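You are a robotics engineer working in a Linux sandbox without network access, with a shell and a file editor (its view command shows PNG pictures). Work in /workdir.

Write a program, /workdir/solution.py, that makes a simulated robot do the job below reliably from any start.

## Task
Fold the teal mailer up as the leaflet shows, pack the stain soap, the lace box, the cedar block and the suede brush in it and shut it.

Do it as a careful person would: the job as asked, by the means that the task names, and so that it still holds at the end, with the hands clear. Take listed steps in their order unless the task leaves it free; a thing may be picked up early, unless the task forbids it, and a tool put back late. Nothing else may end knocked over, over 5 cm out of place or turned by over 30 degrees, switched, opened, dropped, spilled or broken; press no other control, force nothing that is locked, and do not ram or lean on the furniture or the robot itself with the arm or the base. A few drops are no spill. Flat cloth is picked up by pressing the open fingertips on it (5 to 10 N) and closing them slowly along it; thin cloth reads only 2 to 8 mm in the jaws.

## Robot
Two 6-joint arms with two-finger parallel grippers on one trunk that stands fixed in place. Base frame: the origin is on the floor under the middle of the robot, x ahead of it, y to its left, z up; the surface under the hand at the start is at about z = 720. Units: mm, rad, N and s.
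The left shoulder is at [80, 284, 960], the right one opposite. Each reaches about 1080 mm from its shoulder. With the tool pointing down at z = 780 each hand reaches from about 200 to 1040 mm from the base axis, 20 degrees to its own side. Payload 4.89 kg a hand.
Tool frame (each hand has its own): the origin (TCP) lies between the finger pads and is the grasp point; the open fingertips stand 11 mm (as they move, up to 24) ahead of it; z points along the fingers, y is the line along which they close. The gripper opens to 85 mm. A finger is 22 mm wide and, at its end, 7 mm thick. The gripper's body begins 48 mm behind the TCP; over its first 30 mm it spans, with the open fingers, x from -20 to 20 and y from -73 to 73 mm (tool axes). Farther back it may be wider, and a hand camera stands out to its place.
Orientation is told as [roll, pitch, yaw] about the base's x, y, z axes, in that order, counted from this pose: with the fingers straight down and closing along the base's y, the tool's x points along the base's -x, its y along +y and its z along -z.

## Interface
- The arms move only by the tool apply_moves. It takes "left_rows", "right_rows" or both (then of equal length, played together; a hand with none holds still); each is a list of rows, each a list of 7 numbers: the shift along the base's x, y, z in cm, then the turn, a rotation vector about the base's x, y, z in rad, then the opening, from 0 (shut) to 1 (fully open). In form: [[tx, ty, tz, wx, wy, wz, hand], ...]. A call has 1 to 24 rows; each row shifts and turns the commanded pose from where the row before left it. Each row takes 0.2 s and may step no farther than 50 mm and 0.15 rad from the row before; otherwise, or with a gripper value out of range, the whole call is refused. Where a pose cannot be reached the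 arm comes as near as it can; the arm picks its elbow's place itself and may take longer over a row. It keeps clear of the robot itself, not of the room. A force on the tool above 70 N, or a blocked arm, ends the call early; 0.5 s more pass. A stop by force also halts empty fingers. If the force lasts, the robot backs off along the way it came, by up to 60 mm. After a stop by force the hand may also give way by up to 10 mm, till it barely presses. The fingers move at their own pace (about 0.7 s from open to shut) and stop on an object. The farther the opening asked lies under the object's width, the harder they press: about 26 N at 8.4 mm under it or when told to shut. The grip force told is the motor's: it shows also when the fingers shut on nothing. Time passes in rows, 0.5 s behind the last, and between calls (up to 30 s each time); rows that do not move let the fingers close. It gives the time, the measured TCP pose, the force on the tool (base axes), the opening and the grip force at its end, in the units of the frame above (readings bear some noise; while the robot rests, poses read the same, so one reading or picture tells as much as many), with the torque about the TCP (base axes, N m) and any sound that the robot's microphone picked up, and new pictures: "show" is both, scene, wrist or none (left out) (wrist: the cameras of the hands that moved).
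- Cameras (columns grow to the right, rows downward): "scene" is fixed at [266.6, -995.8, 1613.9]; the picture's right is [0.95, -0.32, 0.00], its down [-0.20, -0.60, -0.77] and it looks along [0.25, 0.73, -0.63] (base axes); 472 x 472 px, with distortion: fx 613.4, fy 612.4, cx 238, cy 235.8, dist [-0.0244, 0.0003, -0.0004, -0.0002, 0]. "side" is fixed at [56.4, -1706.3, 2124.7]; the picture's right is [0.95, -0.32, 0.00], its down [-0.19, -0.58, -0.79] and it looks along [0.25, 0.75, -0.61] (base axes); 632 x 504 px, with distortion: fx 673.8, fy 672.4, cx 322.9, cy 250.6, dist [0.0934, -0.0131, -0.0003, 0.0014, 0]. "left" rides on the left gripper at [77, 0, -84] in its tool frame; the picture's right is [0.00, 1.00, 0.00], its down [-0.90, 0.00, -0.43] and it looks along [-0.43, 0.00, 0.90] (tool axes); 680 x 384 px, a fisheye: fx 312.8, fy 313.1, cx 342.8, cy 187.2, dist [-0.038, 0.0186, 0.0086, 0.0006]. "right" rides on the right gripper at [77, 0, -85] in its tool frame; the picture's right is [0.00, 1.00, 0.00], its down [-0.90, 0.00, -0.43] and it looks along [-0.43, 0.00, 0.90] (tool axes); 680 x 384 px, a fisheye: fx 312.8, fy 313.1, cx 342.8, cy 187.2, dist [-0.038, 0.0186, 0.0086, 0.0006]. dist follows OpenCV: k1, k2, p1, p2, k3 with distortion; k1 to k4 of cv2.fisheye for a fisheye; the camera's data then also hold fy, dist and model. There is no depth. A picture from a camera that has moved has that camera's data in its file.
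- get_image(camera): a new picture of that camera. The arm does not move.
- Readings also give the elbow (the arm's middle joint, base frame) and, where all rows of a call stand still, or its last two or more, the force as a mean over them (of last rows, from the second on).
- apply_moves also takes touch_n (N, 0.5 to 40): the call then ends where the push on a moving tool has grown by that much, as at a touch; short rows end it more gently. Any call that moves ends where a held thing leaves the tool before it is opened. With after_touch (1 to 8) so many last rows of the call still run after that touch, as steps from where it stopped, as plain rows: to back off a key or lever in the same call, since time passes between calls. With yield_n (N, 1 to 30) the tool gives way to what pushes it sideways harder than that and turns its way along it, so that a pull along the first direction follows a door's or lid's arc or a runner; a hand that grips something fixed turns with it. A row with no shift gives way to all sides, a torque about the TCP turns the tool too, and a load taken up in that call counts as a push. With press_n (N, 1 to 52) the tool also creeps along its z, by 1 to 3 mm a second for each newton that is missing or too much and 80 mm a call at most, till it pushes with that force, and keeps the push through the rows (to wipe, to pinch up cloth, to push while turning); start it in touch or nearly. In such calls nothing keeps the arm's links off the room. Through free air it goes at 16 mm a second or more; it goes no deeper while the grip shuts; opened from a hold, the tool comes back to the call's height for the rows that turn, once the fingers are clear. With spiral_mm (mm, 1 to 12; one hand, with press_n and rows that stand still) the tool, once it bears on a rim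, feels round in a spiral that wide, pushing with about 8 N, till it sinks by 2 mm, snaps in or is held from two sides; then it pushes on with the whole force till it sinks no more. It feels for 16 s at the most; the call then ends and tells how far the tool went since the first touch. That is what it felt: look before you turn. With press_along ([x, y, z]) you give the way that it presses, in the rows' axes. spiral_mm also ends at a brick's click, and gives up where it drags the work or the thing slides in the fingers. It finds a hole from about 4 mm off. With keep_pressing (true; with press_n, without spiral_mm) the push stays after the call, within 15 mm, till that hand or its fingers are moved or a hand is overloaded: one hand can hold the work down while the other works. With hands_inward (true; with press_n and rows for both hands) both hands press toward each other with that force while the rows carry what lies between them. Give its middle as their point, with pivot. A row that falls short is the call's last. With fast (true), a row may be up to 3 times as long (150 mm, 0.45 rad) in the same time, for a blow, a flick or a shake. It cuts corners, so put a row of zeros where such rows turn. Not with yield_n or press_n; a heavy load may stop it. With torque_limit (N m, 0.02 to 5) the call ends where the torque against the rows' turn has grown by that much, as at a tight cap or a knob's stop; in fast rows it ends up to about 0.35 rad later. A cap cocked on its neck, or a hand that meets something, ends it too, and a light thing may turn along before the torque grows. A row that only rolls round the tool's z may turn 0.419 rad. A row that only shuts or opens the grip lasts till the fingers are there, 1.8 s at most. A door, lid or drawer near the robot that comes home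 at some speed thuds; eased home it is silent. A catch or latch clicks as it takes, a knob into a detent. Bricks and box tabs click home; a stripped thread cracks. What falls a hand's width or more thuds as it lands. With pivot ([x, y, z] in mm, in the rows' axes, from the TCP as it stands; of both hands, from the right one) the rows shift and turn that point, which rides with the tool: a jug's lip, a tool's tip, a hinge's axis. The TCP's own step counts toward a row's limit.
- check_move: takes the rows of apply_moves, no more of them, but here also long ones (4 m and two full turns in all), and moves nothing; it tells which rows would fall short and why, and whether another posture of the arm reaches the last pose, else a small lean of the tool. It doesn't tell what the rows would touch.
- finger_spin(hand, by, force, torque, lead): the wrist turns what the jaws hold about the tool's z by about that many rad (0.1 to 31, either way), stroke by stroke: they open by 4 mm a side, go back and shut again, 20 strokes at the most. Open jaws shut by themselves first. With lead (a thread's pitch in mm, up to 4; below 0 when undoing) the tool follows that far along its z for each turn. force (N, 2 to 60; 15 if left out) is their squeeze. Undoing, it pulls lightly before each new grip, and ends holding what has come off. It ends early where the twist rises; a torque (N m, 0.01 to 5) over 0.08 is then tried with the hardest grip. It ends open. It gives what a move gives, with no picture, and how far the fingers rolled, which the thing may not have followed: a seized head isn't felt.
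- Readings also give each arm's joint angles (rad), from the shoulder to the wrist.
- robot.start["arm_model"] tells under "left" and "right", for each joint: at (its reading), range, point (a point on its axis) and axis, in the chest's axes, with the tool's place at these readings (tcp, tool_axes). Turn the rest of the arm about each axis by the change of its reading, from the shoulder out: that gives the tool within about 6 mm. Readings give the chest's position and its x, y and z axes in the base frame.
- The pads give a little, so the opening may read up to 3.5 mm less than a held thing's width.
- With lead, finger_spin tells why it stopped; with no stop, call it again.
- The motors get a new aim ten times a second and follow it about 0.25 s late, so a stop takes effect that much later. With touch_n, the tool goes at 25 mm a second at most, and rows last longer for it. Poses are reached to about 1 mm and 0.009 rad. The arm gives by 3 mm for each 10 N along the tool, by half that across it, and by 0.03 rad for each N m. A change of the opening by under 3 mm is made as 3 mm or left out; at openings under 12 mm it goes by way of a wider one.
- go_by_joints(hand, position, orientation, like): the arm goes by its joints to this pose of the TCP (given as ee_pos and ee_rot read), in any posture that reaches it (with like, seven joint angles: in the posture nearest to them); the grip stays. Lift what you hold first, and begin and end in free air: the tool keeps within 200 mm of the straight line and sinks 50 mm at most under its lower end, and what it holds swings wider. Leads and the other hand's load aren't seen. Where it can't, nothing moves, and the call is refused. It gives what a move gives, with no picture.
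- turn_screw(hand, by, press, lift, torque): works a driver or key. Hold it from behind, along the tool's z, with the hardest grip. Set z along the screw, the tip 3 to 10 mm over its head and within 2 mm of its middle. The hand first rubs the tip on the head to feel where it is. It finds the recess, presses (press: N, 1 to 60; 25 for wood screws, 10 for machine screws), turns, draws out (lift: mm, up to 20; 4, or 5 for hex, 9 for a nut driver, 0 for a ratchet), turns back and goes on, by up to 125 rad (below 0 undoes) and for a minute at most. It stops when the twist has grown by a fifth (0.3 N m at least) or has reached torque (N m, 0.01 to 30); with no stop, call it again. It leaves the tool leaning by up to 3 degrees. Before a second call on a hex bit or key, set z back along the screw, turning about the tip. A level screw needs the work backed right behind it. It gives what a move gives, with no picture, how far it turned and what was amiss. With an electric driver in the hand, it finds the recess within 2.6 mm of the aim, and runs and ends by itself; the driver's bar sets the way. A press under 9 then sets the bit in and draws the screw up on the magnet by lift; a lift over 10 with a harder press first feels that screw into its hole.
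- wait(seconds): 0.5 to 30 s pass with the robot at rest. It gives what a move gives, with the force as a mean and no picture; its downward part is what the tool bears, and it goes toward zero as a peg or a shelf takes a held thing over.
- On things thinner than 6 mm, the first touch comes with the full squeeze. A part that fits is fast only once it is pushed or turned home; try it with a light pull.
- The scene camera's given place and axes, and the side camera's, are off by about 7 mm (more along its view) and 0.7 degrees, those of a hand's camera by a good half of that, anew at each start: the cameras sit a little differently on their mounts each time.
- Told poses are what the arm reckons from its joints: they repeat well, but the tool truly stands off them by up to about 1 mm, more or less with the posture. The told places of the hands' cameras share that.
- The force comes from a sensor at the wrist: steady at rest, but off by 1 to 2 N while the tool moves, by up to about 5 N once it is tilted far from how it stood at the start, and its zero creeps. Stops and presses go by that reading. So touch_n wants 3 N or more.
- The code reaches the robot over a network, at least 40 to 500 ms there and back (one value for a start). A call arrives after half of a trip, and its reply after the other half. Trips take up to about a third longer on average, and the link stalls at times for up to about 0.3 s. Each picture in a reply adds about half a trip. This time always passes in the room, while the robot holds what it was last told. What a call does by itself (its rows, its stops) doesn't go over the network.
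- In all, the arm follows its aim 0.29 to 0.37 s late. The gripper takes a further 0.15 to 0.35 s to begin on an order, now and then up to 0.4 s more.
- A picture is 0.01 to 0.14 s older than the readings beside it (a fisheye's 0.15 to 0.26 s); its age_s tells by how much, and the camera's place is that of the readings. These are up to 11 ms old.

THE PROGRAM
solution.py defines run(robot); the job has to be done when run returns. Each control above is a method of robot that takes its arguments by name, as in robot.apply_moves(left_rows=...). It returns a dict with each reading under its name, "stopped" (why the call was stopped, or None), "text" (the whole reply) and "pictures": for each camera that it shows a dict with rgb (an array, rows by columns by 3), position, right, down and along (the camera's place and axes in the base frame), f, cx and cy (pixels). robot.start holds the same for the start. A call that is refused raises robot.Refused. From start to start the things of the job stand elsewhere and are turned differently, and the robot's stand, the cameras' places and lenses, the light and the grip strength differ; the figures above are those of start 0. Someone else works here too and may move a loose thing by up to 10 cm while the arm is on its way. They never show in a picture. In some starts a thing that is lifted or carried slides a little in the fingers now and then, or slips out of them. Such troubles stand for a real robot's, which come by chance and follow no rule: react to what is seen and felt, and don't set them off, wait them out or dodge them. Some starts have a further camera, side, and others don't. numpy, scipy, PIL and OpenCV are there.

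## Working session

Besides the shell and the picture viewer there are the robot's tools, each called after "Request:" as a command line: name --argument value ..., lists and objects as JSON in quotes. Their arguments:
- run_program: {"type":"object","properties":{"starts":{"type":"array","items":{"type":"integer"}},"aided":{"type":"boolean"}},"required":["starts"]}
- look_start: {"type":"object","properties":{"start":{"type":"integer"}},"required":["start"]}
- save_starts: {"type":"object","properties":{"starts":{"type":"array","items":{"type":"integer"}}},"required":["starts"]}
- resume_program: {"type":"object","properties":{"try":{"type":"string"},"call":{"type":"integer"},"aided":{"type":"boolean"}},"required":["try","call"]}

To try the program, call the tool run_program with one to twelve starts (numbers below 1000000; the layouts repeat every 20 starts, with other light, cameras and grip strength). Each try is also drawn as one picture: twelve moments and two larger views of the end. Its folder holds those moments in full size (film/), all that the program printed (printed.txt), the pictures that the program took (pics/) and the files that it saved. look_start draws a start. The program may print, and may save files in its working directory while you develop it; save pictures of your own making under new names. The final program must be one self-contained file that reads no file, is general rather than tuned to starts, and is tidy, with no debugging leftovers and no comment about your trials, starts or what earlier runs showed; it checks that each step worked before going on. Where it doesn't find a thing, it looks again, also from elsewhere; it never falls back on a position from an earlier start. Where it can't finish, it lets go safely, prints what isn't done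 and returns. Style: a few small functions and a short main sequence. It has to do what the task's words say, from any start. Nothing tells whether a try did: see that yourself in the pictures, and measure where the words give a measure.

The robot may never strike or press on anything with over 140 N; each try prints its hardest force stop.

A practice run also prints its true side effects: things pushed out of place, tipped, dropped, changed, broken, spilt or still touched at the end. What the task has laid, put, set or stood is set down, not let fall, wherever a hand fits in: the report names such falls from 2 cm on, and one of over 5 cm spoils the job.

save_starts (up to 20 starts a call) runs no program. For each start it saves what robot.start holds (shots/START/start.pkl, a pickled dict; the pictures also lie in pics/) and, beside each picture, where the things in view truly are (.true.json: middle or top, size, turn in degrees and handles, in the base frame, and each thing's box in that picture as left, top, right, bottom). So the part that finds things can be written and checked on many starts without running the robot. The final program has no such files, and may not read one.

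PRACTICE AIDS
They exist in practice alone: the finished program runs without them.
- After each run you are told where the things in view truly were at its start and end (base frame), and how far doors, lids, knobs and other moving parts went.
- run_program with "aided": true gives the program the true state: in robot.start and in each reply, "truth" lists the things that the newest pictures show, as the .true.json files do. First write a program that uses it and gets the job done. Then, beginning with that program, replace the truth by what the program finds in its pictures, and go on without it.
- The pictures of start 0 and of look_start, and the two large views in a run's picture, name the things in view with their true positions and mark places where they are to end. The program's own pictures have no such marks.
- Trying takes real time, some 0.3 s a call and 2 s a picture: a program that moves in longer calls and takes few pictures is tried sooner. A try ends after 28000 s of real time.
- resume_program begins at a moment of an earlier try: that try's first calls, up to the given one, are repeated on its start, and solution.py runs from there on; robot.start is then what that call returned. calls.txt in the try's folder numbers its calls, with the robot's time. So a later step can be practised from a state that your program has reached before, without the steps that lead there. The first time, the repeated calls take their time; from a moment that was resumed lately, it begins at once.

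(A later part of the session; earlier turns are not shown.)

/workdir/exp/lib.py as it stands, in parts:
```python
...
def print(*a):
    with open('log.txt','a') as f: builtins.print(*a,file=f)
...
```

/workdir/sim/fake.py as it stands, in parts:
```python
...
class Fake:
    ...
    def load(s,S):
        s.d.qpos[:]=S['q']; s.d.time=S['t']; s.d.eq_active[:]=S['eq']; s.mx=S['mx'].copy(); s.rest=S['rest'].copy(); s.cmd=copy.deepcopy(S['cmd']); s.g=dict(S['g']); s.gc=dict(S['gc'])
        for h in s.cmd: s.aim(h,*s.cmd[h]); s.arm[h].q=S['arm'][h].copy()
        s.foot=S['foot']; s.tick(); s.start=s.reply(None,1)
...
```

View /workdir/start0/pics/000_scene.png

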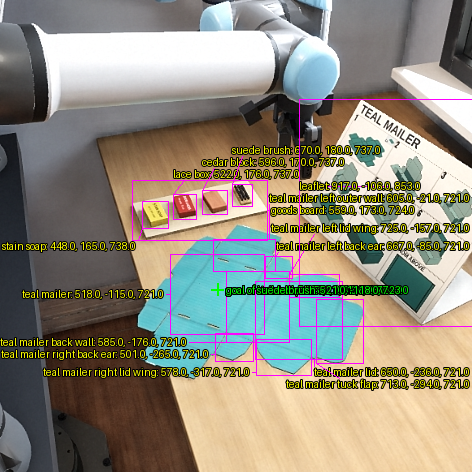

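```bash
cd /workdir && ls runs exp sim tools; cat tools/layouts.py; cat sim/go.py | head -150; cat sim/r
```

```text
exp:
c1.py
e1.py
e2.py
e3.py
e4.py
e5.py
e6.py
e7.py
f1.py
f2.py
g1.py
g2.py
g3.py
g4.py
lib.py
p1.py

runs:
002_start6
003_start7
004_start7
005_start7
006_start7
007_start7
008_start7
009_start7
010_start7
011_start7
012_start7
013_start7
014_start7
015_start7
016_start7
017_start7
018_start7
019_start2
020_start2
021_start0
021_start7
022_start7
023_start0
023_start3
023_start7
024_start3
025_start7
026_start7
027_start7
028_start7
029_start7
030_start0
030_start13
030_start3
030_start7
030_start8
031_start13
032_start13
033_start0
034_start0

sim:
arm.py
fake.py
go.py
mk2.py
mk3.py
mk4.py
r
s1.pkl
s2.pkl
s3.pkl
s4.pkl
s5.pkl
s6.pkl
t1.py
t2.py
t3.py
t4.py
t5.py
t6.py

tools:
cam.py
layouts.py
mont.py
overview.py
parts.py
stats.py
tops.py
v1.py
import json,glob,pickle,numpy as np
def things(s):
    T={}
    for f in glob.glob(f'/workdir/shots/{s}/pics/*.true.json'):
        for t in json.load(open(f))['things']: T[t['name']]=t
    return T
if __name__=='__main__':
  for s in range(20):
    T=things(s); g=lambda n:('%4d %4d %4d'%(*T[n]['centre'][:2],T[n]['yaw'])) if n in T else '      -       '
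    print('%2d'%s,'box',g('teal mailer'),'| leaf',g('leaflet'),'| board',g('goods board'),'|',[ (n,T[n]['centre'][:2]) for n in T if 'cloth' in n or 'rag' in n or 'duster' in n])
  print(things(0).keys()); print(things(0).get('leaflet'))
import sys,pickle,os; sys.path.insert(0,'/workdir/sim')
from fake import Fake
def setup(load=None,views={},**kw):
    G={}
    exec(''.join(open(f'/workdir/src/{n}.py').read() for n in('motion','job','lid','dev')),G); G['LOCAL']=True; G['VIEWS']=views
    r=Fake(**kw)
    if load: r.load(pickle.load(open(f'/workdir/sim/{load}.pkl','rb')))
    j=G['Job'](r); G['see'](j); return G,r,j
def finish(r,save=None,nc=4):
    if save: pickle.dump(r.save(),open(f'/workdir/sim/{save}.pkl','wb'))
    for k,v in r.hits.items(): print('  HIT',k,v)
    for k,v in r.near.items(): print('  NEAR',k,v)
    if r.frames: r.film('/workdir/out/m.png',nc)
#!/bin/bash
cd /workdir/sim; python3 "$@" 2>&1 | grep -v -E '^\s+(File|~|\^)|Traceback' | if [ -z "$F" ]; then sed 's/|l.*|box/|/; s/ tilt 0//'; else sed 's/ tilt 0//'; fi | cut -c1-200
```

```bash
cd /workdir && python3 tools/layouts.py; cat exp/g1.py; echo ------; cat exp/g2.py; echo -----; cat exp/g3.py; echo ----; cat sim/t3.py sim/t4.py sim/t5.py
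```

```text
 0 box  518 -115 -133 | leaf  917 -106  -78 | board  559  173  -88 | []
 1 box  377 -123  -70 | leaf  809 -153  -92 | board  450  305   34 | []
 2 box  335 -191 -124 | leaf  758  -92 -103 | board       -        | []
 3 box  408  -33 -117 | leaf  793  -45  -91 | board  388  412   -5 | []
 4 box  430  -71  -84 | leaf       -        | board       -        | []
 5 box  391  -86  -97 | leaf       -        | board  624  312  132 | []
 6 box  641 -176  -93 | leaf       -        | board  643  269   16 | []
 7 box  464    8  -87 | leaf       -        | board  614  395   73 | []
 8 box  457 -100  -94 | leaf  877 -135  -82 | board  505  260  104 | []
 9 box  348 -114  -76 | leaf  757  -21  -82 | board  438  263 -108 | []
10 box  391  -76 -119 | leaf  789  -69  -88 | board  367  353   19 | []
11 box  416  -31 -115 | leaf  800  -12  -85 | board  487  355   74 | []
12 box  397  -54 -118 | leaf  806  -69  -88 | board  516  299  -80 | []
13 box  578 -114 -118 | leaf  958  -92  -88 | board  638  305  -88 | []
14 box  484   30 -177 | leaf  852  -68  -89 | board  573  321  -71 | []
15 box  406 -113  147 | leaf  804 -110  -89 | board  489  203  119 | []
16 box  565   46  -81 | leaf       -        | board  703  349 -108 | []
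17 box  501  -99 -118 | leaf       -        | board       -        | []
18 box  341 -113 -116 | leaf  789  -66  -90 | board  481  362  -63 | []
19 box  438 -106 -129 | leaf       -        | board  569  293  -18 | []
dict_keys(['teal mailer', 'stain soap', 'teal mailer inside', 'lace box', 'cedar block', 'suede brush', 'goods board', 'teal mailer back wall', 'teal mailer lid', 'teal mailer left lid wing', 'teal mailer left back ear', 'teal mailer tuck flap', 'teal mailer right lid wing', 'teal mailer left outer wall', 'teal mailer right back ear', 'leaflet'])
{'name': 'leaflet', 'centre': [917.0, -106.0, 853.0], 'size': [420.0, 193.0, 265.0], 'yaw': -78.0, 'tilt': 0, 'foot_top_z': [720.0, 985.0], 'box': [-13, 198, 222, 471]}
DBG={k:['scene','left'] for k in ('wing 45','wing 120','wing','wing done','tuck pinched','tuck 75','tuck 130','tuck done')}
ONLY=('LID','TF','LLW','RLW','BW','FW')
def run(robot):
    j=Job(robot); see(j); h=j.hands
    j.wing(1); h.go(-1,h.shifted(-1,60*Z)); j.wing(-1); j.tuck(-1)
    h.move({LEFT:[h.shifted(LEFT,60*Z),j.rest(LEFT)],RIGHT:[h.shifted(RIGHT,60*Z),j.rest(RIGHT)]})
    dbg(j,'end',('scene','left','right'))
------
DBG={k:['left'] for k in ('gripped','down 1','down 0')}|{k:['right','left'] for k in ('packed',)}|{k:['right','left','scene'] for k in('lid 48','corner','entered','in','down','home','shut')}
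ONLY=('LID','TF','LLW','RLW','BW','FW')
GOODS={'soap':((527,296),-85,(72,42,18)),'lace':((601,307),-91,(70,40,17)),'cedar':((675,302),-85,(70,40,17)),'brush':((749,313),-91,(75,30,17))}
def run(robot):
    j=Job(robot); see(j); h=j.hands
    for n,u,v in(('soap',38,30),('cedar',-38,30),('brush',38,-22),('lace',-38,-25)):
        p,y,sz=GOODS[n]; j.pack(Frame([p[0],p[1],729],y),sz,u,v)
    see(j)
    g=j.wall_grip(1); h.go(1,above(g,60)); j.pin(1,g,35)
    j.shut(-1)
    h.move({LEFT:[j.rest(LEFT)],RIGHT:[h.shifted(RIGHT,60*Z),j.rest(RIGHT)]})
    h.wait(10)
    dbg(j,'end',('scene','left','right'))
-----
ONLY=('RIW','ROW','RWT','RFE','RBE','FW','BW')
def run(robot):
    j=Job(robot); see(j); hands=j.hands; box=j.box; side=1; out=U; base=98.3*out+1.5*Z
    def finger(point, gap, outward=8, forward=18):
        return box.pose(point, gap, 0, outward * out - forward * V, -out)
    way = [finger(base + 135 * out + 5 * Z, 0, 22, 0)]
    for wall, top, gap, outward in between((0, 24, 0, 22), (3, 48, 0, 22), (45, 52, 20, 15), (90, 55, 55, 8), count=5):
        edge = chain(base, out, (58.4, wall), (6.7, top / 5), (54.6, top * 4 / 5))
        tip = edge - 19 * polar(out, Z, max(90 - outward, wall + top)) + (3 + wall / 18) * out
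        way.append(finger(tip + max(0, 6 - tip[2]) * Z, gap, outward, wall / 5))
    for k,w in enumerate(way):
        hands.go(side,w)
        if k>1: dbg(j,'r%d'%k,('right','left') if k%3==0 else ())
    way = [finger(64 * out + 99 * Z, 58), finger(54 * out + 82 * Z, 62, 5)]
    for angle, outer in zip(range(0, 76, 15), (114, 110, 104, 103, 103, 103)):
        point = 93 * out + 66 * Z + (42 - angle / 12) * polar(-out, -Z, angle)
        way.append(finger(point, outer - point @ out, 0))
    for k,w in enumerate(way):
        try: hands.go(side,w,step=4)
        except Failed: log(hands.reply['text'][:1500]); dbg(j,'fail',('right','left','scene')); return
        dbg(j,'roll%d'%k,('right','left'))
        log('    J',hands.read(LEFT,'joint angles').round(3).tolist())
----
from go import *
G,r,j=setup('s2',views={k:[(0,0,(-70,0,80),1.2),(90,0,(0,0,80),1.2)] for k in('roll','palm')})
try: j.side_wall(-1); j.side_wall(1)
finally: finish(r,'s3',4)
from go import *
from mk3 import GOODS
V2=[(0,0,(0,0,120),.9),(90,0,(0,0,120),.9)]
G,r,j=setup('s4',goods=GOODS,views={k:V2 for k in('wing 45','wing','tuck pinched','tuck 130')})
G['ONLY']=('LID','TF','LLW','RLW','BW')
try: j.wing(1); j.hands.go(-1,j.hands.shifted(-1,60*G['Z'])); j.wing(-1); j.tuck(-1)
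finally: finish(r,'s5',4)
from go import *
from mk3 import GOODS
V2=[(90,0,(0,0,120),.9)]
G,r,j=setup('s5',goods=GOODS,views={k:V2 for k in('down 1','down 0','lid 48','corner','entered','in','down','home')})
G['ONLY']=('LID','TF','LLW','RLW','BW'); h=j.hands
try:
    for n,u,v in(('soap',38,30),('cedar',-38,30),('brush',38,-22),('lace',-38,-25)):
        p,y,sz=GOODS[n]; j.pack(G['Frame']([p[0],p[1],720],y),sz,u,v)
    pickle.dump(r.save(),open('s6.pkl','wb'))
    g=j.wall_grip(1); h.go(1,G['above'](g,60)); j.pin(1,g,35)
    j.shut(-1)
finally: finish(r,None,4)
```

```bash
cd /workdir && W=170 ./lg 030 | awk '/030_start13/,/030_start3/' | head -80; ls runs/030_start13 runs/030_start13/pics | head -40
```

```text
/workdir/runs/030_start13
pushed low -0.8 t=19 |l [-21 -130 0] F[-1.5 -14.7 3. ] g0 |r [-10 39 6] F[2.1 -5.7 42.2] g21 
peeled t=32 |l [-21 -135 36] F[0.2 0.1 -0.1] g0 |r [-10 39 6] F[5.1 -2.6 42.3] g21 2:14 6:15 12:14 20:16 30:18 42:19 54:21
over t=39 |l [-20 -40 31] F[-0. -3.5 1.9] g0 |r [-10 39 6] F[4.6 -2.3 41.5] g21 
held t=50 |l [-20 -40 31] F[-0.4 -3.3 2. ] g0 |r [-10 39 6] F[4.4 -2.2 41.5] g21 
front done t=52 |l [-21 -103 91] F[-0.4 -0. -0.7] g0 |r [-10 39 6] F[4.4 -2.2 41.4] g21 |box [0.4 1.8] 0.0 FW=80
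pinched t=60 |l [0 -62 28] F[-0.3 0.4 0.1] g3 |r [211 89 170] F[-0.2 -0.1 -0.4] g85 
carried t=63 |l [0 -63 98] F[0.1 0.2 -0.4] g40 |r [264 43 170] F[-0.4 -0.5 -0.9] g85 
pushed low -1.1 t=83 |l [0 -2 7] F[-1.5 -7. 43.5] g22 |r [0 303 0] F[-1. 16. 2.4] g0 
peeled t=96 |l [1 -3 7] F[-1.3 -7.5 43.8] g22 |r [0 307 32] F[-0.2 -0.6 0. ] g0 2:17 6:16 12:20 20:21 30:22 42:13 54:13
behind t=104 |l [-178 0 6] F[-0.2 -7. 32.4] g85 |r [0 304 5] F[-0.2 -0.3 -0.4] g0 
raised t=105 |l [-178 0 6] F[0.1 -6.9 31.8] g85 |r [0 286 38] F[-0.5 4. 0.2] g0 |box [-0. -0.2] 0.0 LID=5 TF=35
raised t=107 |l [-178 0 6] F[-0.3 -7.3 32.2] g85 |r [0 235 131] F[0.5 1.9 -0.1] g0 |box [-0. -0.2] 0.0 FW=80 LID=15 TF=35
raised t=109 |l [-178 0 6] F[-0.4 -6.4 31.7] g85 |r [1 103 202] F[-0.4 1.9 0.3] g0 |box [-0. -0.2] 0.0 FW=80 LID=16 TF=31
raised t=111 |l [-178 0 6] F[-0.5 -6.8 32.2] g85 |r [0 -40 171] F[0.2 0.8 0.6] g0 |box [-0. -0.2] 0.0 FW=80 LID=13 TF=28
let go t=120 |l [-178 0 6] F[-0.2 -6.4 32.3] g85 |r [20 170 47] F[-0.4 0.4 0.8] g0 
over t=126 |l [-178 0 6] F[0.7 -6.3 32.1] g85 |r [20 30 35] F[-0.8 5.1 4.6] g0 
held t=137 |l [-178 0 6] F[0.4 -5.7 31.9] g85 |r [20 30 35] F[-0.6 4.5 3.7] g0 
back done t=141 |l [-178 0 6] F[-0.9 -5.1 31.5] g85 |r [200 101 120] F[-0.4 -0.9 -0.9] g0 |box [-0. -0.2] 0.0 LBE=-1 RBE=-1
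pinched t=146 |l [0 -62 29] F[-0.4 -0.6 2.6] g3 |r [201 101 119] F[-0.3 -0.6 -0.8] g0 
carried t=148 |l [0 -61 99] F[-0.3 -0.1 -1.1] g40 |r [200 77 119] F[-0.5 -0.4 -0.5] g0 
ear t=160 |l [-30 -3 7] F[-1.4 -3.7 18.2] g20 |r [59 -44 13] F[0.5 -0.3 -0.9] g0 
ear done t=165 |l [-30 -3 7] F[-2.4 -3.6 18.4] g20 |r [140 -22 17] F[-0.8 -1.4 -1. ] g0 
ear t=169 |l [-30 -3 7] F[-1. -4.1 18.6] g20 |r [59 46 13] F[-0.1 -2.9 -0.7] g0 
ear done t=173 |l [-30 -3 7] F[-1.5 -3.8 18.5] g20 |r [139 23 18] F[-0.3 -1.4 -1.4] g0 
nudged t=177 |l [-30 -3 7] F[-1.7 -3.9 18.4] g20 |r [165 100 124] F[-0.9 -2. -1.4] g0 
nudged t=180 |l [-30 -2 7] F[-1.3 -1.3 17.2] g20 |r [150 -94 69] F[-0.8 -2.4 -1.9] g0 
ear t=192 |l [-59 -45 14] F[1. 1.2 0.3] g0 |r [30 -2 7] F[0.7 -3.5 19.6] g20 
ear done t=197 |l [-139 -23 19] F[1.8 -0.1 -0.9] g0 |r [30 -2 7] F[0.6 -2.7 19.3] g20 
ear t=201 |l [-60 45 15] F[0.3 -1.3 -1. ] g0 |r [30 -2 7] F[-1.7 -2.3 19.5] g20 
ear done t=205 |l [-139 22 19] F[1.8 -0.1 -0.8] g0 |r [30 -2 7] F[2.2 -3.6 20. ] g20 
nudged t=209 |l [-165 99 126] F[2.1 -0.6 -1.3] g0 |r [30 -2 7] F[-0.1 -2.8 19.9] g20 
nudged t=212 |l [-151 -95 71] F[2. -0.4 -1.4] g0 |r [30 -1 7] F[-0.5 -2.7 19.4] g20 
pushed low -0.9 t=230 |l [-224 0 0] F[-11.2 -0.6 1.9] g0 |r [30 -2 7] F[1.2 -7.3 44.1] g22 
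peeled t=243 |l [-230 0 36] F[0.2 -0.3 -0.5] g0 |r [30 -2 6] F[0.6 -7.7 44. ] g22 2:13 6:13 12:12 20:13 30:14 42:15 54:14
raised t=248 |l [-103 1 84] F[-1.6 -0.4 1.8] g56 |r [33 -1 6] F[9.1 -5.4 42.8] g22 |box [4. 1.] 0.0 BW=80 FW=80 LBE=96 LFE=96 LIW=36 LOW=91 LWT=11 RBE=88 RFE=89
roll t=253 |l [-87 1 34] F[16.7 1.1 2.6] g22 |r [31 -1 6] F[2.9 -4.7 43.1] g22 
palm t=260 |l [-95 34 25] F[-6.4 0.3 33.6] g16 |r [31 1 7] F[0.3 0.8 2. ] g20 
seat t=271 |l [-94 35 20] F[-10.2 -5.5 65.6] g11 |r [31 0 7] F[0.8 0.4 1.4] g20 
palm t=280 |l [-94 33 17] F[-3.4 -3.5 42.8] g15 |r [31 0 7] F[0.9 -0.1 2.6] g20 
 NOTE t=285 heard: click, click
seat t=285 |l [-95 33 15] F[-6. 1.5 50. ] g10 |r [31 0 7] F[0.6 2. 3.9] g20 CLICK
side done t=290 |l [-94 -40 120] F[-0.2 -0.1 -0.9] g26 |r [31 0 7] F[0.7 0.3 4.5] g20 |box [0. 19.] -3.0 BW=88 FW=85 LFE=90 LIW=95 LWT=84 LID=4 RBE=88 RFE=89
pushed low -1.0 t=310 |l [-30 -2 7] F[-0.9 -6.8 42.2] g22 |r [224 -1 0] F[11.9 -0.9 2.3] g0 
peeled t=324 |l [-30 -2 7] F[-1.1 -6.7 42.3] g22 |r [231 0 36] F[-0.7 -0.2 -0.3] g0 2:14 6:14 12:14 20:14 30:14 42:15 54:14
raised t=328 |l [-33 -1 7] F[-7.6 -5.2 42. ] g22 |r [103 0 84] F[1.6 -0.4 0.6] g55 |box [-3.1 1.8] -1.0 FW=88 LBE=90 LFE=90 LIW=95 LOW=90 LWT=84 RIW=36 ROW=90 RWT=12
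roll t=334 |l [-32 -1 7] F[-5.6 -4.8 41.3] g21 |r [90 1 32] F[-11.8 -1.7 0.7] g21 
palm t=339 |l [-29 1 7] F[1.1 -0.3 38.8] g21 |r [93 35 19] F[-6.5 -3. 24.8] g14 
 NOTE t=346 heard: click, click
seat t=346 |l [-29 0 7] F[2.2 0.7 36.9] g22 |r [96 35 16] F[1.5 -1.6 49.6] g10 CLICK
side done t=352 |l [-29 1 7] F[0.6 -1. 38.8] g21 |r [95 -40 120] F[-0.9 -1.2 -0.9] g26 |box [0.6 7. ] 2.0 BW=89 FW=89 LBE=90 LFE=90 LIW=95 LOW=90 LWT=84 LID=4 RFE=90 RWT=
end t=357 |l [-229 -32 170] F[0.7 -0.3 -0.3] g85 |r [231 -8 171] F[-0.5 -0.5 -1. ] g85 |box [-0.4 7. ] 1.0 LFE=90 LIW=95 LOW=90 LWT=84 RFE=90 RIW=94 ROW=90 RWT=85
/workdir/runs/030_start3
runs/030_start13:
calls.txt
film
film.png
log.txt
pics
printed.txt
solution.py

runs/030_start13/pics:
000_left.json
000_left.png
000_right.json
000_right.png
000_scene.json
000_scene.png
000_side.json
000_side.png
036_scene.json
036_scene.png
038_scene.json
038_scene.png
043_scene.json
043_scene.png
077_scene.json
077_scene.png
079_scene.json
079_scene.png
081_scene.json
081_scene.png
083_scene.json
083_scene.png
096_scene.json
096_scene.png
098_scene.json
098_scene.png
102_scene.json
102_scene.png
134_scene.json
134_scene.png
```

```bash
cd /workdir && cat exp/f2.py; echo ----; cat exp/f1.py | head -50; echo; cat sim/fake.py | head -120
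```

```text
def run(robot):
    j=Job(robot); see(j); h=j.hands; b=j.box
    # reverse bending of the back wall
    h.go(LEFT,h.shifted(LEFT,20*Z),b.pose(-178*U+20*Z,OPEN,-90,-22*U)); j.pin(LEFT,b.pose(-178*U+7*Z,OPEN,-90,-22*U),25)
    hinge=np.array([40,61.5,1.5])
    fi=lambda a:b.pose(chain(hinge,V,(45,a),(2,90))-7*V,0,90,-45*V+10*U)
    fo=lambda a:b.pose(chain(hinge,V,(46,a),(4,-90))+2*V+3*Z,0,90,50*V+10*U)
    h.go(RIGHT,b.pose(150*U+0*V+120*Z,0,90,20*U),fi(120))
    dbg(j,'start',('right',))
    for a in (72,65,55):
        h.go(RIGHT,fi(90),fi(a)); dbg(j,'back %d'%a,('right',))
        h.go(RIGHT,fi(110)); dbg(j,'free',('right',))
    h.go(RIGHT,b.pose(170*U+0*V+90*Z,0,90,40*U),b.pose(170*U+130*V+70*Z,0,90,40*V+20*U),above(fo(40),10))
    for a in (80,92):
        h.go(RIGHT,fo(60),fo(a)); dbg(j,'fwd %d'%a,('right',))
        h.go(RIGHT,fo(50)); dbg(j,'free',('right',))
    h.go(RIGHT,b.pose(190*U+130*V+70*Z,0,90,40*V+20*U),b.pose(185*U+60*Z,OPEN,90),b.pose(185*U+9*Z,OPEN,90))
    z=h.force(RIGHT); j.pin(RIGHT,b.pose(185*U+3*Z,OPEN,90),8)
    for k in range(3):
        h.go(RIGHT,h.shifted(RIGHT,b.axes@U*6),step=3); log('finger on card',(h.force(RIGHT)-z)@b.axes)
    h.go(LEFT,h.shifted(LEFT,40*Z))
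    for n in (8,20):
        h.push(RIGHT,-Z,n,z)
        for k in range(2):
            h.go(RIGHT,h.shifted(RIGHT,b.axes@U*20),step=10); log('card on table',(h.force(RIGHT)-z)@b.axes); dbg(j,'drag',('right',))
----
DBG={k:['scene'] for k in ('front done','raised','back done','side done')}
def run(robot):
    j=Job(robot); see(j); h=j.hands
    x1,y1,x2=plan(j)
    j.front_wall(LEFT)
    h.go(RIGHT,h.shifted(RIGHT,90*Z),j.rest(RIGHT))
    see(j)
    j.carry(LEFT,Frame([x1,y1,720],-90))
    see(j)
    j.back_wall()
    h.go(LEFT,h.shifted(LEFT,110*Z)); see(j)
    j.carry(LEFT,Frame([x2,y1,720],-90)); see(j)
    j.ears(1); j.ears(-1); see(j)
    j.side_wall(-1); see(j); j.side_wall(1)
    h.move({LEFT:[h.shifted(LEFT,90*Z),j.rest(LEFT)],RIGHT:[j.rest(RIGHT)]})
    dbg(j,'end',('scene','left','right'))

"""Rough local stand-in for the robot: two floating compliant grippers, card with plastic creases."""
import numpy as np, mujoco, cv2, copy
from arm import Arm
from scipy.spatial.transform import Rotation as Rot
DOWN=np.diag([-1.,1,-1])
def rectp(u0,u1,v0,v1): return [(u0,v0),(u1,v0),(u1,v1),(u0,v1)]
def panels():
    P=[('floor',None,(0,0),None,rectp(-98.2,98.2,-61.5,61.5),0),
       ('front wall','floor',(0,-61.5),(-1,0),rectp(-95,95,-119,-61.5),190),
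       ('back wall','floor',(0,61.5),(1,0),rectp(-95,95,61.5,119.7),190),
       ('lid','back wall',(0,119.7),(1,0),rectp(-87,87,119.7,239.3),174),
       ('tuck flap','lid',(0,239.3),(1,0),[(-82,239.3),(82,239.3),(82,272),(77,284),(65,290),(-65,290),(-77,284),(-82,272)],164)]
    for s,n in((1,'right'),(-1,'left')):
        m=lambda L,t=1:[(s*u,t*v) for u,v in L]
        ear=[(95,65.1),(148,65.1),(151,67),(151,102),(127,115),(95,118)]
        P+=[(n+' front ear','front wall',(s*95,-90),(0,-s),m(ear,-1),54),
            (n+' back ear','back wall',(s*95,90),(0,-s),m(ear),54),
            (n+' outer wall','floor',(s*98.3,0),(0,-s),m(rectp(98.3,156.7,-61.5,61.5)),123),
            (n+' wall top',n+' outer wall',(s*156.7,0),(0,-s),m(rectp(156.7,163.4,-58,58)),116),
            (n+' inner wall',n+' wall top',(s*163.4,0),(0,-s),m([(163.4,-58),(218,-55),(218,55),(163.4,58)]),116),
            (n+' lid wing','lid',(s*87,175),(0,-s),m([(87,122),(97,125),(107,132),(116,142),(124,153),(130,164),(134,172),(134,214),(87,231)]),109)]
    return P
f=lambda *a:' '.join('%.6g'%x for x in a)
def ext(gap):
    y=37-(85-gap)/2; return 11+np.sqrt(57.5**2-y*y)-44
class Refused(Exception): pass
class Fake:
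    Refused=Refused
    def __init__(s,pos=(464,-100),yaw=-90,mu_t=.45,mu_f=.6,mu_c=.45,my=.95,seed=0,goods=None,noise=.3):
        s.P=panels(); s.rng=np.random.default_rng(seed); s.noise=noise
        assets=''
        def body(n):
            nonlocal assets
            p=[q for q in s.P if q[0]==n][0]; o=np.array(p[2]); pts=np.array(p[4])-o
            assets+=f'<mesh name="{n}" vertex="{f(*[c for q in pts for z in(-1.5,1.5) for c in(q[0]/1e3,q[1]/1e3,z/1e3)])}"/>'
            if len(pts)==4 and 'inner' not in n:
                g=f'type="box" pos="{f(*pts.mean(0)/1e3,0)}" size="{f(*np.ptp(pts,axis=0)/2e3,.0015)}"'
            else: g=f'type="mesh" mesh="{n}"'
            if p[1] is None: x=f'<body name="{n}" pos="{f(pos[0]/1e3,pos[1]/1e3,.7215)}" euler="0 0 {yaw}"><freejoint name="box"/>'
            else:
                po=np.array([q for q in s.P if q[0]==p[1]][0][2])
                x=f'<body name="{n}" pos="{f(*(o-po)/1e3,0)}"><joint name="{n}" axis="{f(*p[3],0)}" range="-100 {123 if "inner" in n else 178}" armature="2e-5" damping="{p[5]*2e-5}" stiffness="1" frictionloss="1e-5" solreffriction=".002 1" solimpfriction=".999 .9999 .001"/>'
            x+=f'<geom name="{n}" {g} density="170" friction="{mu_c}" contype="1" conaffinity="7"/>'
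            if 'inner' in n: x+=f'<site name="{n}" pos="{f(np.sign(o[0])*.0546,0,0)}"/>'
            if n=='floor': x+='<site name="rs" pos=".0916 0 .0038"/><site name="ls" pos="-.0916 0 .0038"/>'
            return x+''.join(body(q[0]) for q in s.P if q[1]==n)+'</body>'
        card=body('floor'); hands=''; eq=''; act=''
        for h,bit,oth in(('left',2,4),('right',4,2)):
            G=lambda n,a:f'<geom name="{h} {n}" {a} contype="{bit}" conaffinity="{oth|1}" priority="1" friction="{mu_f}" mass="0.001"/>'
            x=f'<body name="{h}" gravcomp="1"><inertial pos="0 0 0" mass="1" diaginertia=".003 .003 .003"/>'
            for i,a in enumerate(('1 0 0','0 1 0','0 0 1')): x+=f'<joint name="{h}{i}" type="slide" axis="{a}" stiffness="{(5500,5500,3500)[i]}" damping="150"/>'
            x+=f'<joint name="{h}b" type="ball" stiffness="33" damping=".8"/>'
            x+=G('palm','type="box" pos="0 0 -.08" size=".02 .036 .022"')+G('body','type="cylinder" pos="0 0 -.175" size=".038 .095"')
            x+=G('cam','type="box" pos=".0815 0 -.098" size=".0165 .016 .016"')+G('arm','type="box" pos=".05 0 -.117" size=".035 .012 .004"')+G('box2','type="box" pos="-.045 0 -.101" size=".012 .017 .019"')
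            x+=G('wrist','type="sphere" pos="0 0 -.242" size=".06"')
            for k,t in(('a',1),('b',-1)):
                x+=f'<body name="{h}{k}" gravcomp="1"><inertial pos="0 0 0" mass=".1" diaginertia="1e-4 1e-4 1e-4"/><joint name="{h}{k}y" type="slide" axis="0 {t} 0" damping="60" range="0 .0427"/><joint name="{h}{k}z" type="slide" axis="0 0 1" stiffness="50000" damping="100"/>'
                x+=G(k+'pad',f'type="box" pos="0 {t*.0035} -.01875" size=".011 .0035 .01875"')
                vs=[(xx,t*y,-z) for xx in(-.0135,.0135) for y,z in((.004,.034),(.009,.034),(.030,.047),(.030,.056),(.004,.049))]
                assets+=f'<mesh name="{h}{k}f" vertex="{f(*np.ravel(vs))}"/>'
                x+=G(k+'fol',f'type="mesh" mesh="{h}{k}f"')+'</body>'
                x+=G(k+'link','type="box" pos=".001 .001 0" euler="10 0 0" size=".02 .005 .033"')+G(k+'coup','type="box" pos=".001 .001 0" euler="10 0 0" size=".0135 .005 .033"')
                act+=f'<position name="{h}{k}" joint="{h}{k}y" kp="6000" forcerange="-26 26"/>'
            eq+=f'<joint joint1="{h}ay" joint2="{h}by" solref=".004 1" solimp=".99 .999 .001"/>'
            hands+=x+'</body>'
        s.goods=goods or {}
        gx=''.join(f'<body name="{n}" pos="{f(*np.array(p)/1e3)}" euler="0 0 {yw}"><freejoint/><geom name="{n}" type="box" size="{f(*np.array(sz)/2e3)}" mass=".035" friction=".5" contype="1" conaffinity="7"/></body>' for n,(p,yw,sz) in s.goods.items())
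        xml=f'''<mujoco><option timestep=".001" integrator="implicitfast" cone="elliptic" impratio="10" noslip_iterations="0"><flag multiccd="enable"/></option>
        <default><geom solref=".004 1" solimp=".98 .999 .0005"/></default><asset>{assets}</asset><worldbody>
        <geom name="table" type="plane" pos="0 0 .72" size="2 2 .1" friction="{mu_t}" contype="1" conaffinity="7"/>{card}{hands}{gx}</worldbody>
        <equality>{eq}<connect name="right" site1="right inner wall" site2="rs" active="false" solref=".01 1"/><connect name="left" site1="left inner wall" site2="ls" active="false" solref=".01 1"/></equality><actuator>{act}</actuator></mujoco>'''
        s.m=mujoco.MjModel.from_xml_string(xml); s.d=mujoco.MjData(s.m); m=s.m
        s.hn=[p[0] for p in s.P[1:]]; s.hj=np.array([m.joint(n).id for n in s.hn]); s.hq=m.jnt_qposadr[s.hj]
        s.My=np.array([p[5] for p in s.P[1:]])*my*1e-3; s.mx=np.zeros(len(s.hn)); s.rest=np.zeros(len(s.hn))
        s.cmd={'left':(np.array([500,400,1000.]),DOWN.copy()),'right':(np.array([500,-400,1000.]),DOWN.copy())}; s.g={'left':85.,'right':85.}; s.gc=dict(s.g)
        for h in s.cmd:
            s.aim(h,*s.cmd[h]); a=m.joint(h+'0').qposadr[0]; s.d.qpos[a:a+7]=m.qpos_spring[a:a+7]
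            for k in 'ab': s.d.joint(h+k+'y').qpos=.0425; s.d.joint(h+k+'z').qpos=.011
        s.arm={h:Arm(h) for h in s.cmd}; s.foot=None; s.near={}
        for h in s.cmd: s.arm[h].ik(*s.cmd[h],60)
        s.hits={}; s.frames=[]; s.tag=''; s.sound=[]; s.fmax=0
        for i in range(10): s.tick()
        s.start=s.reply(None,True)
    def aim(s,h,p,R):
        a=s.m.joint(h+'0').qposadr[0]; s.m.qpos_spring[a:a+3]=p/1e3; s.m.qpos_spring[a+3:a+7]=np.roll(Rot.from_matrix(R).as_quat(),1)
    def gap(s,h): return 1e3*float(s.d.joint(h+'ay').qpos[0]+s.d.joint(h+'by').qpos[0])
    def tick(s):
        m,d=s.m,s.d
        th=np.degrees(d.qpos[s.hq]); s.mx=np.maximum(s.mx,abs(th))
        rng=np.maximum(10,s.mx*(1-.53*(1-np.exp(-s.mx/28)))*np.minimum(1,s.mx/20)); e=np.maximum(0,th-s.rest)
        s.rest+=np.sign(e)*np.maximum(0,abs(e)-rng)+np.sign(e)*np.maximum(0,abs(e)-.87*rng)*.02/5
        w=np.minimum(1,s.mx/50); k=s.My*(1-.38*w)/np.radians(rng); fr=.19*s.My*w; m.dof_frictionloss[m.jnt_dofadr[s.hj]]=fr+1e-5; m.jnt_stiffness[s.hj]=k; m.qpos_spring[s.hq]=np.radians(s.rest)-fr/k
        for h in s.g:
            s.g[h]+=np.clip(s.gc[h]-s.g[h],-2.4,2.4); gap=np.clip(s.gap(h),0,85); e=ext(gap)
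            for k,t in(('a',1),('b',-1)):
                d.actuator(h+k).ctrl=s.g[h]/2e3-(.005 if s.gc[h]<1 and s.g[h]<1 else 0); m.qpos_spring[m.joint(h+k+'z').qposadr[0]]=e/1e3
                for n,A,B in(('link',(gap/2+8,e-44),(13,-77)),('coup',(gap/2+26,e-51),(57+11*gap/85,-62-22*gap/85))):
                    g=m.geom(f'{h} {k}{n}'); A=np.array(A); B=np.array(B); c=(A+B)/2; v=A-B; an=-np.arctan2(t*v[0],v[1])
                    g.pos=[0,t*c[0]/1e3,c[1]/1e3]; g.size[2]=np.hypot(*v)/2e3+.002; g.quat=[np.cos(an/2),np.sin(an/2),0,0]
            if not d.eq_active[m.equality(h).id] and np.linalg.norm(d.site(h+' inner wall').xpos-d.site(h[0]+'s').xpos)<.0025 and d.time>1:
                d.eq_active[m.equality(h).id]=1; s.sound.append('click, click')
        m.opt.disableflags|=mujoco.mjtDisableBit.mjDSBL_MIDPHASE
        mujoco.mj_step(m,d,20); mujoco.mj_rnePostConstraint(m,d)
        F=np.zeros(6)
        for i in range(d.ncon):
            a,b=m.geom(d.contact[i].geom1).name,m.geom(d.contact[i].geom2).name
            ha,hb=[x.split()[-1] in('palm','body','cam','arm','box2','wrist') or x[-3:] in('fol','ink','oup') for x in(a,b)]
            if ha or hb or (a.endswith('pad') and b.endswith('pad')):
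                mujoco.mj_contactForce(m,d,i,F)
                if F[0]>.05: k=(s.tag,a,b); s.hits[k]=max(s.hits.get(k,0),round(F[0],1))
    def check(s):
        def low(k,v,lim):
            if v<lim: s.near[(s.tag,k)]=min(s.near.get((s.tag,k),1e9),round(float(v),1))
        S={}
        card=np.vstack([np.c_[(np.array(p[4])[:,None]*(1-k)+np.roll(p[4],1,0)[:,None]*k).reshape(-1,2)-p[2],np.zeros(len(p[4])*4)]@s.d.body(p[0]).xmat.reshape(3,3).T+s.d.body(p[0]).xpos*1e3 for p in s.P if 'lid' in p[0] or 'tuck' in p[0] for k in[np.arange(4)[:,None]/4]])
        for h,a in s.arm.items():
            e=a.ik(*s.cmd[h]); low(h+' REACH',-e,-1); low(h+' elbow',np.degrees(a.q[2]),20); low(h+' j6',175-abs(np.degrees(a.q[5])),10); low(h+' j5',90-abs(np.degrees(a.q[4])-90),15)
            S[h]=q=a.spheres(); low(h+' arm-card',(np.linalg.norm(q[:,None,:3]-card,axis=2)-q[:,3:]).min(),15); low(h+' arm-table',(q[:,2]-720-q[:,3]).min(),20)
            p,R=s.cmd[h]; q=np.vstack([q,[[*(p+R@c),r] for c,r in(((0,0,10),14),((0,40,-65),30),((0,-40,-65),30),((82,0,-98),25),((0,0,-130),40))]])
            w=p-242*R[:,2]; low(h+" BODY r",np.hypot(w[0]-60,abs(w[1])-420)+max(0,w[2]-990)*.5,290); low(h+" BODY x",min((p+R@[a,b,c])[0] for a in(-20,20) for b in(-73,73) for c in(-78,-48))+max(0,p[2]-780),165); low(h+" WALL",440-w[1],0)
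```

```bash
cd /workdir && grep -h -i "out of reach\|STOP" runs/0[23]*/log.txt | sed 's/[0-9.]\+/N/g' | sort | uniq -c | sort -rn | head; grep -h "out of reach" runs/0[23]*/log.txt | head -3; sed -n 120,200p sim/fake.py | cut -c1-260; cat sim/mk3.py; python3 - <<'E'
import pickle
st=pickle.load(open('/workdir/shots/0/start.pkl','rb'))
print({k:(v if k!='rgb' else v.shape) for k,v in st['pictures']['left'].items()})
E
```

```text
     11    STOP stopped in row N (left hand): the held thing left the tool; the commanded pose is now the measured one
     10    STOP stopped in row N (right hand): the held thing left the tool; the commanded pose is now the measured one
      3    NOTE t=N stops so far: N, the hardest at N N
      2    STOP stopped in row N (left hand): the force on the tool passed its limit at N N (the readings are from after the stop); the commanded pose is now the measured one
      1    STOP stopped in row N (right hand): the force on the tool passed its limit at N N (the readings are from after the stop); the commanded pose is now the measured one
      1    NOTE t=N right hand out of reach, approached as far as the arm can: row N (row N: the arm can't take that pose from this posture; short by N mm and N rad)
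   NOTE t=378 right hand out of reach, approached as far as the arm can: row 1 (row 1: the arm can't take that pose from this posture; short by 0.0 mm and 0.052 rad)
            w=p-242*R[:,2]; low(h+" BODY r",np.hypot(w[0]-60,abs(w[1])-420)+max(0,w[2]-990)*.5,290); low(h+" BODY x",min((p+R@[a,b,c])[0] for a in(-20,20) for b in(-73,73) for c in(-78,-48))+max(0,p[2]-780),165); low(h+" WALL",440-w[1],0)
            if s.foot:
                d=np.c_[q[:,0]-s.foot,q[:,2]-720]; ax=np.array([np.sin(.576),np.cos(.576)]); low(h+' leaflet',(np.linalg.norm(d-np.clip(d@ax,0,316)[:,None]*ax,axis=1)-q[:,3]).min(),15)
        low('arm-arm',(np.linalg.norm(S['left'][:,None,:3]-S['right'][:,:3],axis=2)-84).min(),25)
    def force(s,h): return sum(s.d.cfrc_ext[s.m.body(h+k).id][3:] for k in('','a','b')).copy()
    def pose(s,h): b=s.d.body(h); return b.xpos*1e3,b.xmat.reshape(3,3).copy()
    def truth(s):
        b=s.d.body('floor'); R=b.xmat.reshape(3,3)
        T=[dict(name='teal mailer',centre=list(b.xpos*1e3),yaw=np.degrees(np.arctan2(R[1,0],R[0,0])),tilt=np.degrees(np.arccos(min(1,R[2,2]))))]
        T+=[dict(name='teal mailer '+n,now=np.degrees(s.d.qpos[q])) for n,q in zip(s.hn,s.hq)]
        for n,g in s.goods.items():
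            b=s.d.body(n); R=b.xmat.reshape(3,3); T.append(dict(name=n,centre=list(b.xpos*1e3),yaw=np.degrees(np.arctan2(R[1,0],R[0,0])),size=g[2]))
        return T
    def reply(s,stopped,pics):
        r=dict(time=s.d.time,stopped=stopped,text=' '.join(s.sound),pictures={c:None for c in('left','right','scene','side')},truth=s.truth()); s.sound=[]
        for h in s.cmd:
            p,R=s.pose(h); r[h+'_ee_pos']=list(p); r[h+'_ee_rot']=list(Rot.from_matrix(R@DOWN).as_euler('xyz'))
            r[h+'_contact_force']=list(s.force(h)); r[h+'_finger_gap']=s.gap(h)
        return r
    def apply_moves(s,left_rows=None,right_rows=None,touch_n=None,show=None):
        rows={h:r for h,r in(('left',left_rows),('right',right_rows)) if r}; N=len(next(iter(rows.values()))); assert N<=24
        F0={h:s.force(h) for h in rows}; stopped=None; off={h:s.rng.normal(size=3)*s.noise for h in rows}
        for i in range(N):
            n=10; base=dict(s.cmd)
            for h,r in rows.items():
                assert np.linalg.norm(r[i][:3])<=5 and np.linalg.norm(r[i][3:6])<=.15; s.gc[h]=85*r[i][6]
                if touch_n: n=max(n,int(np.linalg.norm(r[i][:3])*10/.5))
            for k in range(1,n+1):
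                for h,r in rows.items():
                    s.cmd[h]=(base[h][0]+np.array(r[i][:3])*10*k/n,Rot.from_rotvec(np.array(r[i][3:6])*k/n).as_matrix()@base[h][1])
                    s.aim(h,s.cmd[h][0]+off[h],s.cmd[h][1])
                s.tick()
                for h in rows:
                    F=s.force(h); s.fmax=max(s.fmax,np.linalg.norm(F))
                    if touch_n and np.linalg.norm(F-F0[h])>touch_n: stopped='touch, as was asked'
                    if np.linalg.norm(F)>70: stopped='force'
                if stopped: break
            s.check()
            if stopped: break
            if not any(any(r[i][:6]) for r in rows.values()):
                while any(abs(s.g[h]-s.gc[h])>.1 for h in s.g): s.tick()
        if stopped:
            for h in s.cmd: s.cmd[h]=s.pose(h); s.aim(h,*s.cmd[h])
        for k in range(25): s.tick()
        return s.reply(stopped,show)
    def wait(s,seconds):
        for k in range(int(seconds*50)): s.tick()
        return s.reply(None,0)
    def get_image(s,camera): return s.reply(None,1)
    def save(s):
        s.cmd={h:s.pose(h) for h in s.cmd}
        return dict(foot=s.foot,arm={h:a.q.copy() for h,a in s.arm.items()},q=s.d.qpos.copy(),t=s.d.time,eq=s.d.eq_active.copy(),mx=s.mx.copy(),rest=s.rest.copy(),cmd=copy.deepcopy(s.cmd),g=dict(s.g),gc=dict(s.gc))
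    def load(s,S):
        s.d.qpos[:]=S['q']; s.d.time=S['t']; s.d.eq_active[:]=S['eq']; s.mx=S['mx'].copy(); s.rest=S['rest'].copy(); s.cmd=copy.deepcopy(S['cmd']); s.g=dict(S['g']); s.gc=dict(S['gc'])
        for h in s.cmd: s.aim(h,*s.cmd[h]); s.arm[h].q=S['arm'][h].copy()
        s.foot=S['foot']; s.tick(); s.start=s.reply(None,1)
    def snap(s,label='',az=0,el=0,at=(0,0,90),sc=1.1,size=(400,330)):
        """az 0: looking along +v; az 90: from the right, looking along -u"""
        m,d=s.m,s.d; b=d.body('floor'); B=Rot.from_euler('z',np.arctan2(b.xmat[3],b.xmat[0])).as_matrix(); o=np.r_[b.xpos[:2]*1e3,720]
        V=Rot.from_euler('XZ',[el,-az],degrees=True).as_matrix(); im=np.full((size[1],size[0],3),255,np.uint8); L=[]
        for i in range(1,m.ngeom):
            t=m.geom_type[i]; z=m.geom_size[i]
            if t==7: k=m.geom_dataid[i]; v=m.mesh_vert[m.mesh_vertadr[k]:m.mesh_vertadr[k]+m.mesh_vertnum[k]]
            elif t==6: v=np.array([[a,b_,c] for a in(-1,1) for b_ in(-1,1) for c in(-1,1)])*z
            elif t==5: v=np.array([[z[0]*np.cos(a),z[0]*np.sin(a),c*z[1]] for a in np.arange(12)*np.pi/6 for c in(-1,1)])
            else: v=np.array([[np.cos(a)*np.cos(c),np.sin(a)*np.cos(c),np.sin(c)] for a in np.arange(12)*np.pi/6 for c in np.arange(-3,4)*np.pi/6])*z[0]
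            q=(((v@d.geom_xmat[i].reshape(3,3).T+d.geom_xpos[i])*1e3-o)@B-at)@V.T; n=m.geom(i).name
            col=(170,150,20) if n in s.hn or n=='floor' else (0,140,220) if n in s.goods else (60,60,220) if n.startswith('right') else (70,70,70)
            L.append((-q[:,1].mean(),cv2.convexHull((np.c_[size[0]/2+q[:,0]*sc,size[1]/2-q[:,2]*sc]*8).astype(np.int32)),col))
        for _,hull,col in sorted(L,key=lambda x:x[0]):
            ov=im.copy(); cv2.fillConvexPoly(ov,hull,col,cv2.LINE_AA,3); im=cv2.addWeighted(ov,.25,im,.75,0); cv2.polylines(im,[hull],True,col,1,cv2.LINE_AA,3)
        cv2.putText(im,label,(3,13),0,.45,(0,0,0)); cv2.rectangle(im,(0,0),size,(0,0,0)); s.frames.append(im)
    def film(s,path,nc=4):
        F=s.frames+[np.zeros_like(s.frames[0])]*(-len(s.frames)%nc)
        cv2.imwrite(path,np.vstack([np.hstack(F[i:i+nc]) for i in range(0,len(F),nc)]))
from go import *
import numpy as np
GOODS={'soap':((448,200,730),-85,(72,42,18)),'lace':((522,210,730),-91,(70,40,17)),'cedar':((596,205,730),-85,(70,40,17)),'brush':((670,215,730),-91,(75,30,17))}
if __name__=='__main__':
    G,r,j=setup(pos=(500,-80),goods=GOODS); r.foot=500+230
    A={'front wall':(89,135,80),'back wall':(89,136,80),'lid':(3,15,3),'tuck flap':(23,55,23)}
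    for s in('left','right'):
        for e in('front','back'): A[f'{s} {e} ear']=(90,157,89)
        A[f'{s} outer wall']=(90,95,50);A[f'{s} wall top']=(86,90,50);A[f'{s} inner wall']=(94,123,70)
        r.d.eq_active[r.m.equality(s).id]=1
    for n,(a,mx,rest) in A.items():
        i=r.hn.index(n); r.d.qpos[r.hq[i]]=np.radians(a); r.rest[i]=rest; r.mx[i]=mx
    for i in range(50): r.tick()
    h=j.hands; h.move({s:[j.rest(s)] for s in(-1,1)}); G['dbg'](j,'x'); finish(r,'s4')
{'position': array([ 602.5,  377.2, 1044.8]), 'right': array([ 4.e-04,  1.e+00, -7.e-04]), 'down': array([ 9.030e-01, -1.000e-04,  4.295e-01]), 'along': array([ 4.295e-01, -9.000e-04, -9.030e-01]), 'f': 312.8, 'cx': 342.8, 'cy': 187.2, 'fy': 313.1, 'dist': array([-0.038 ,  0.0186,  0.0086,  0.0006]), 'model': 'fisheye', 'age_s': 0.164, 'rgb': (384, 680, 3)}
```

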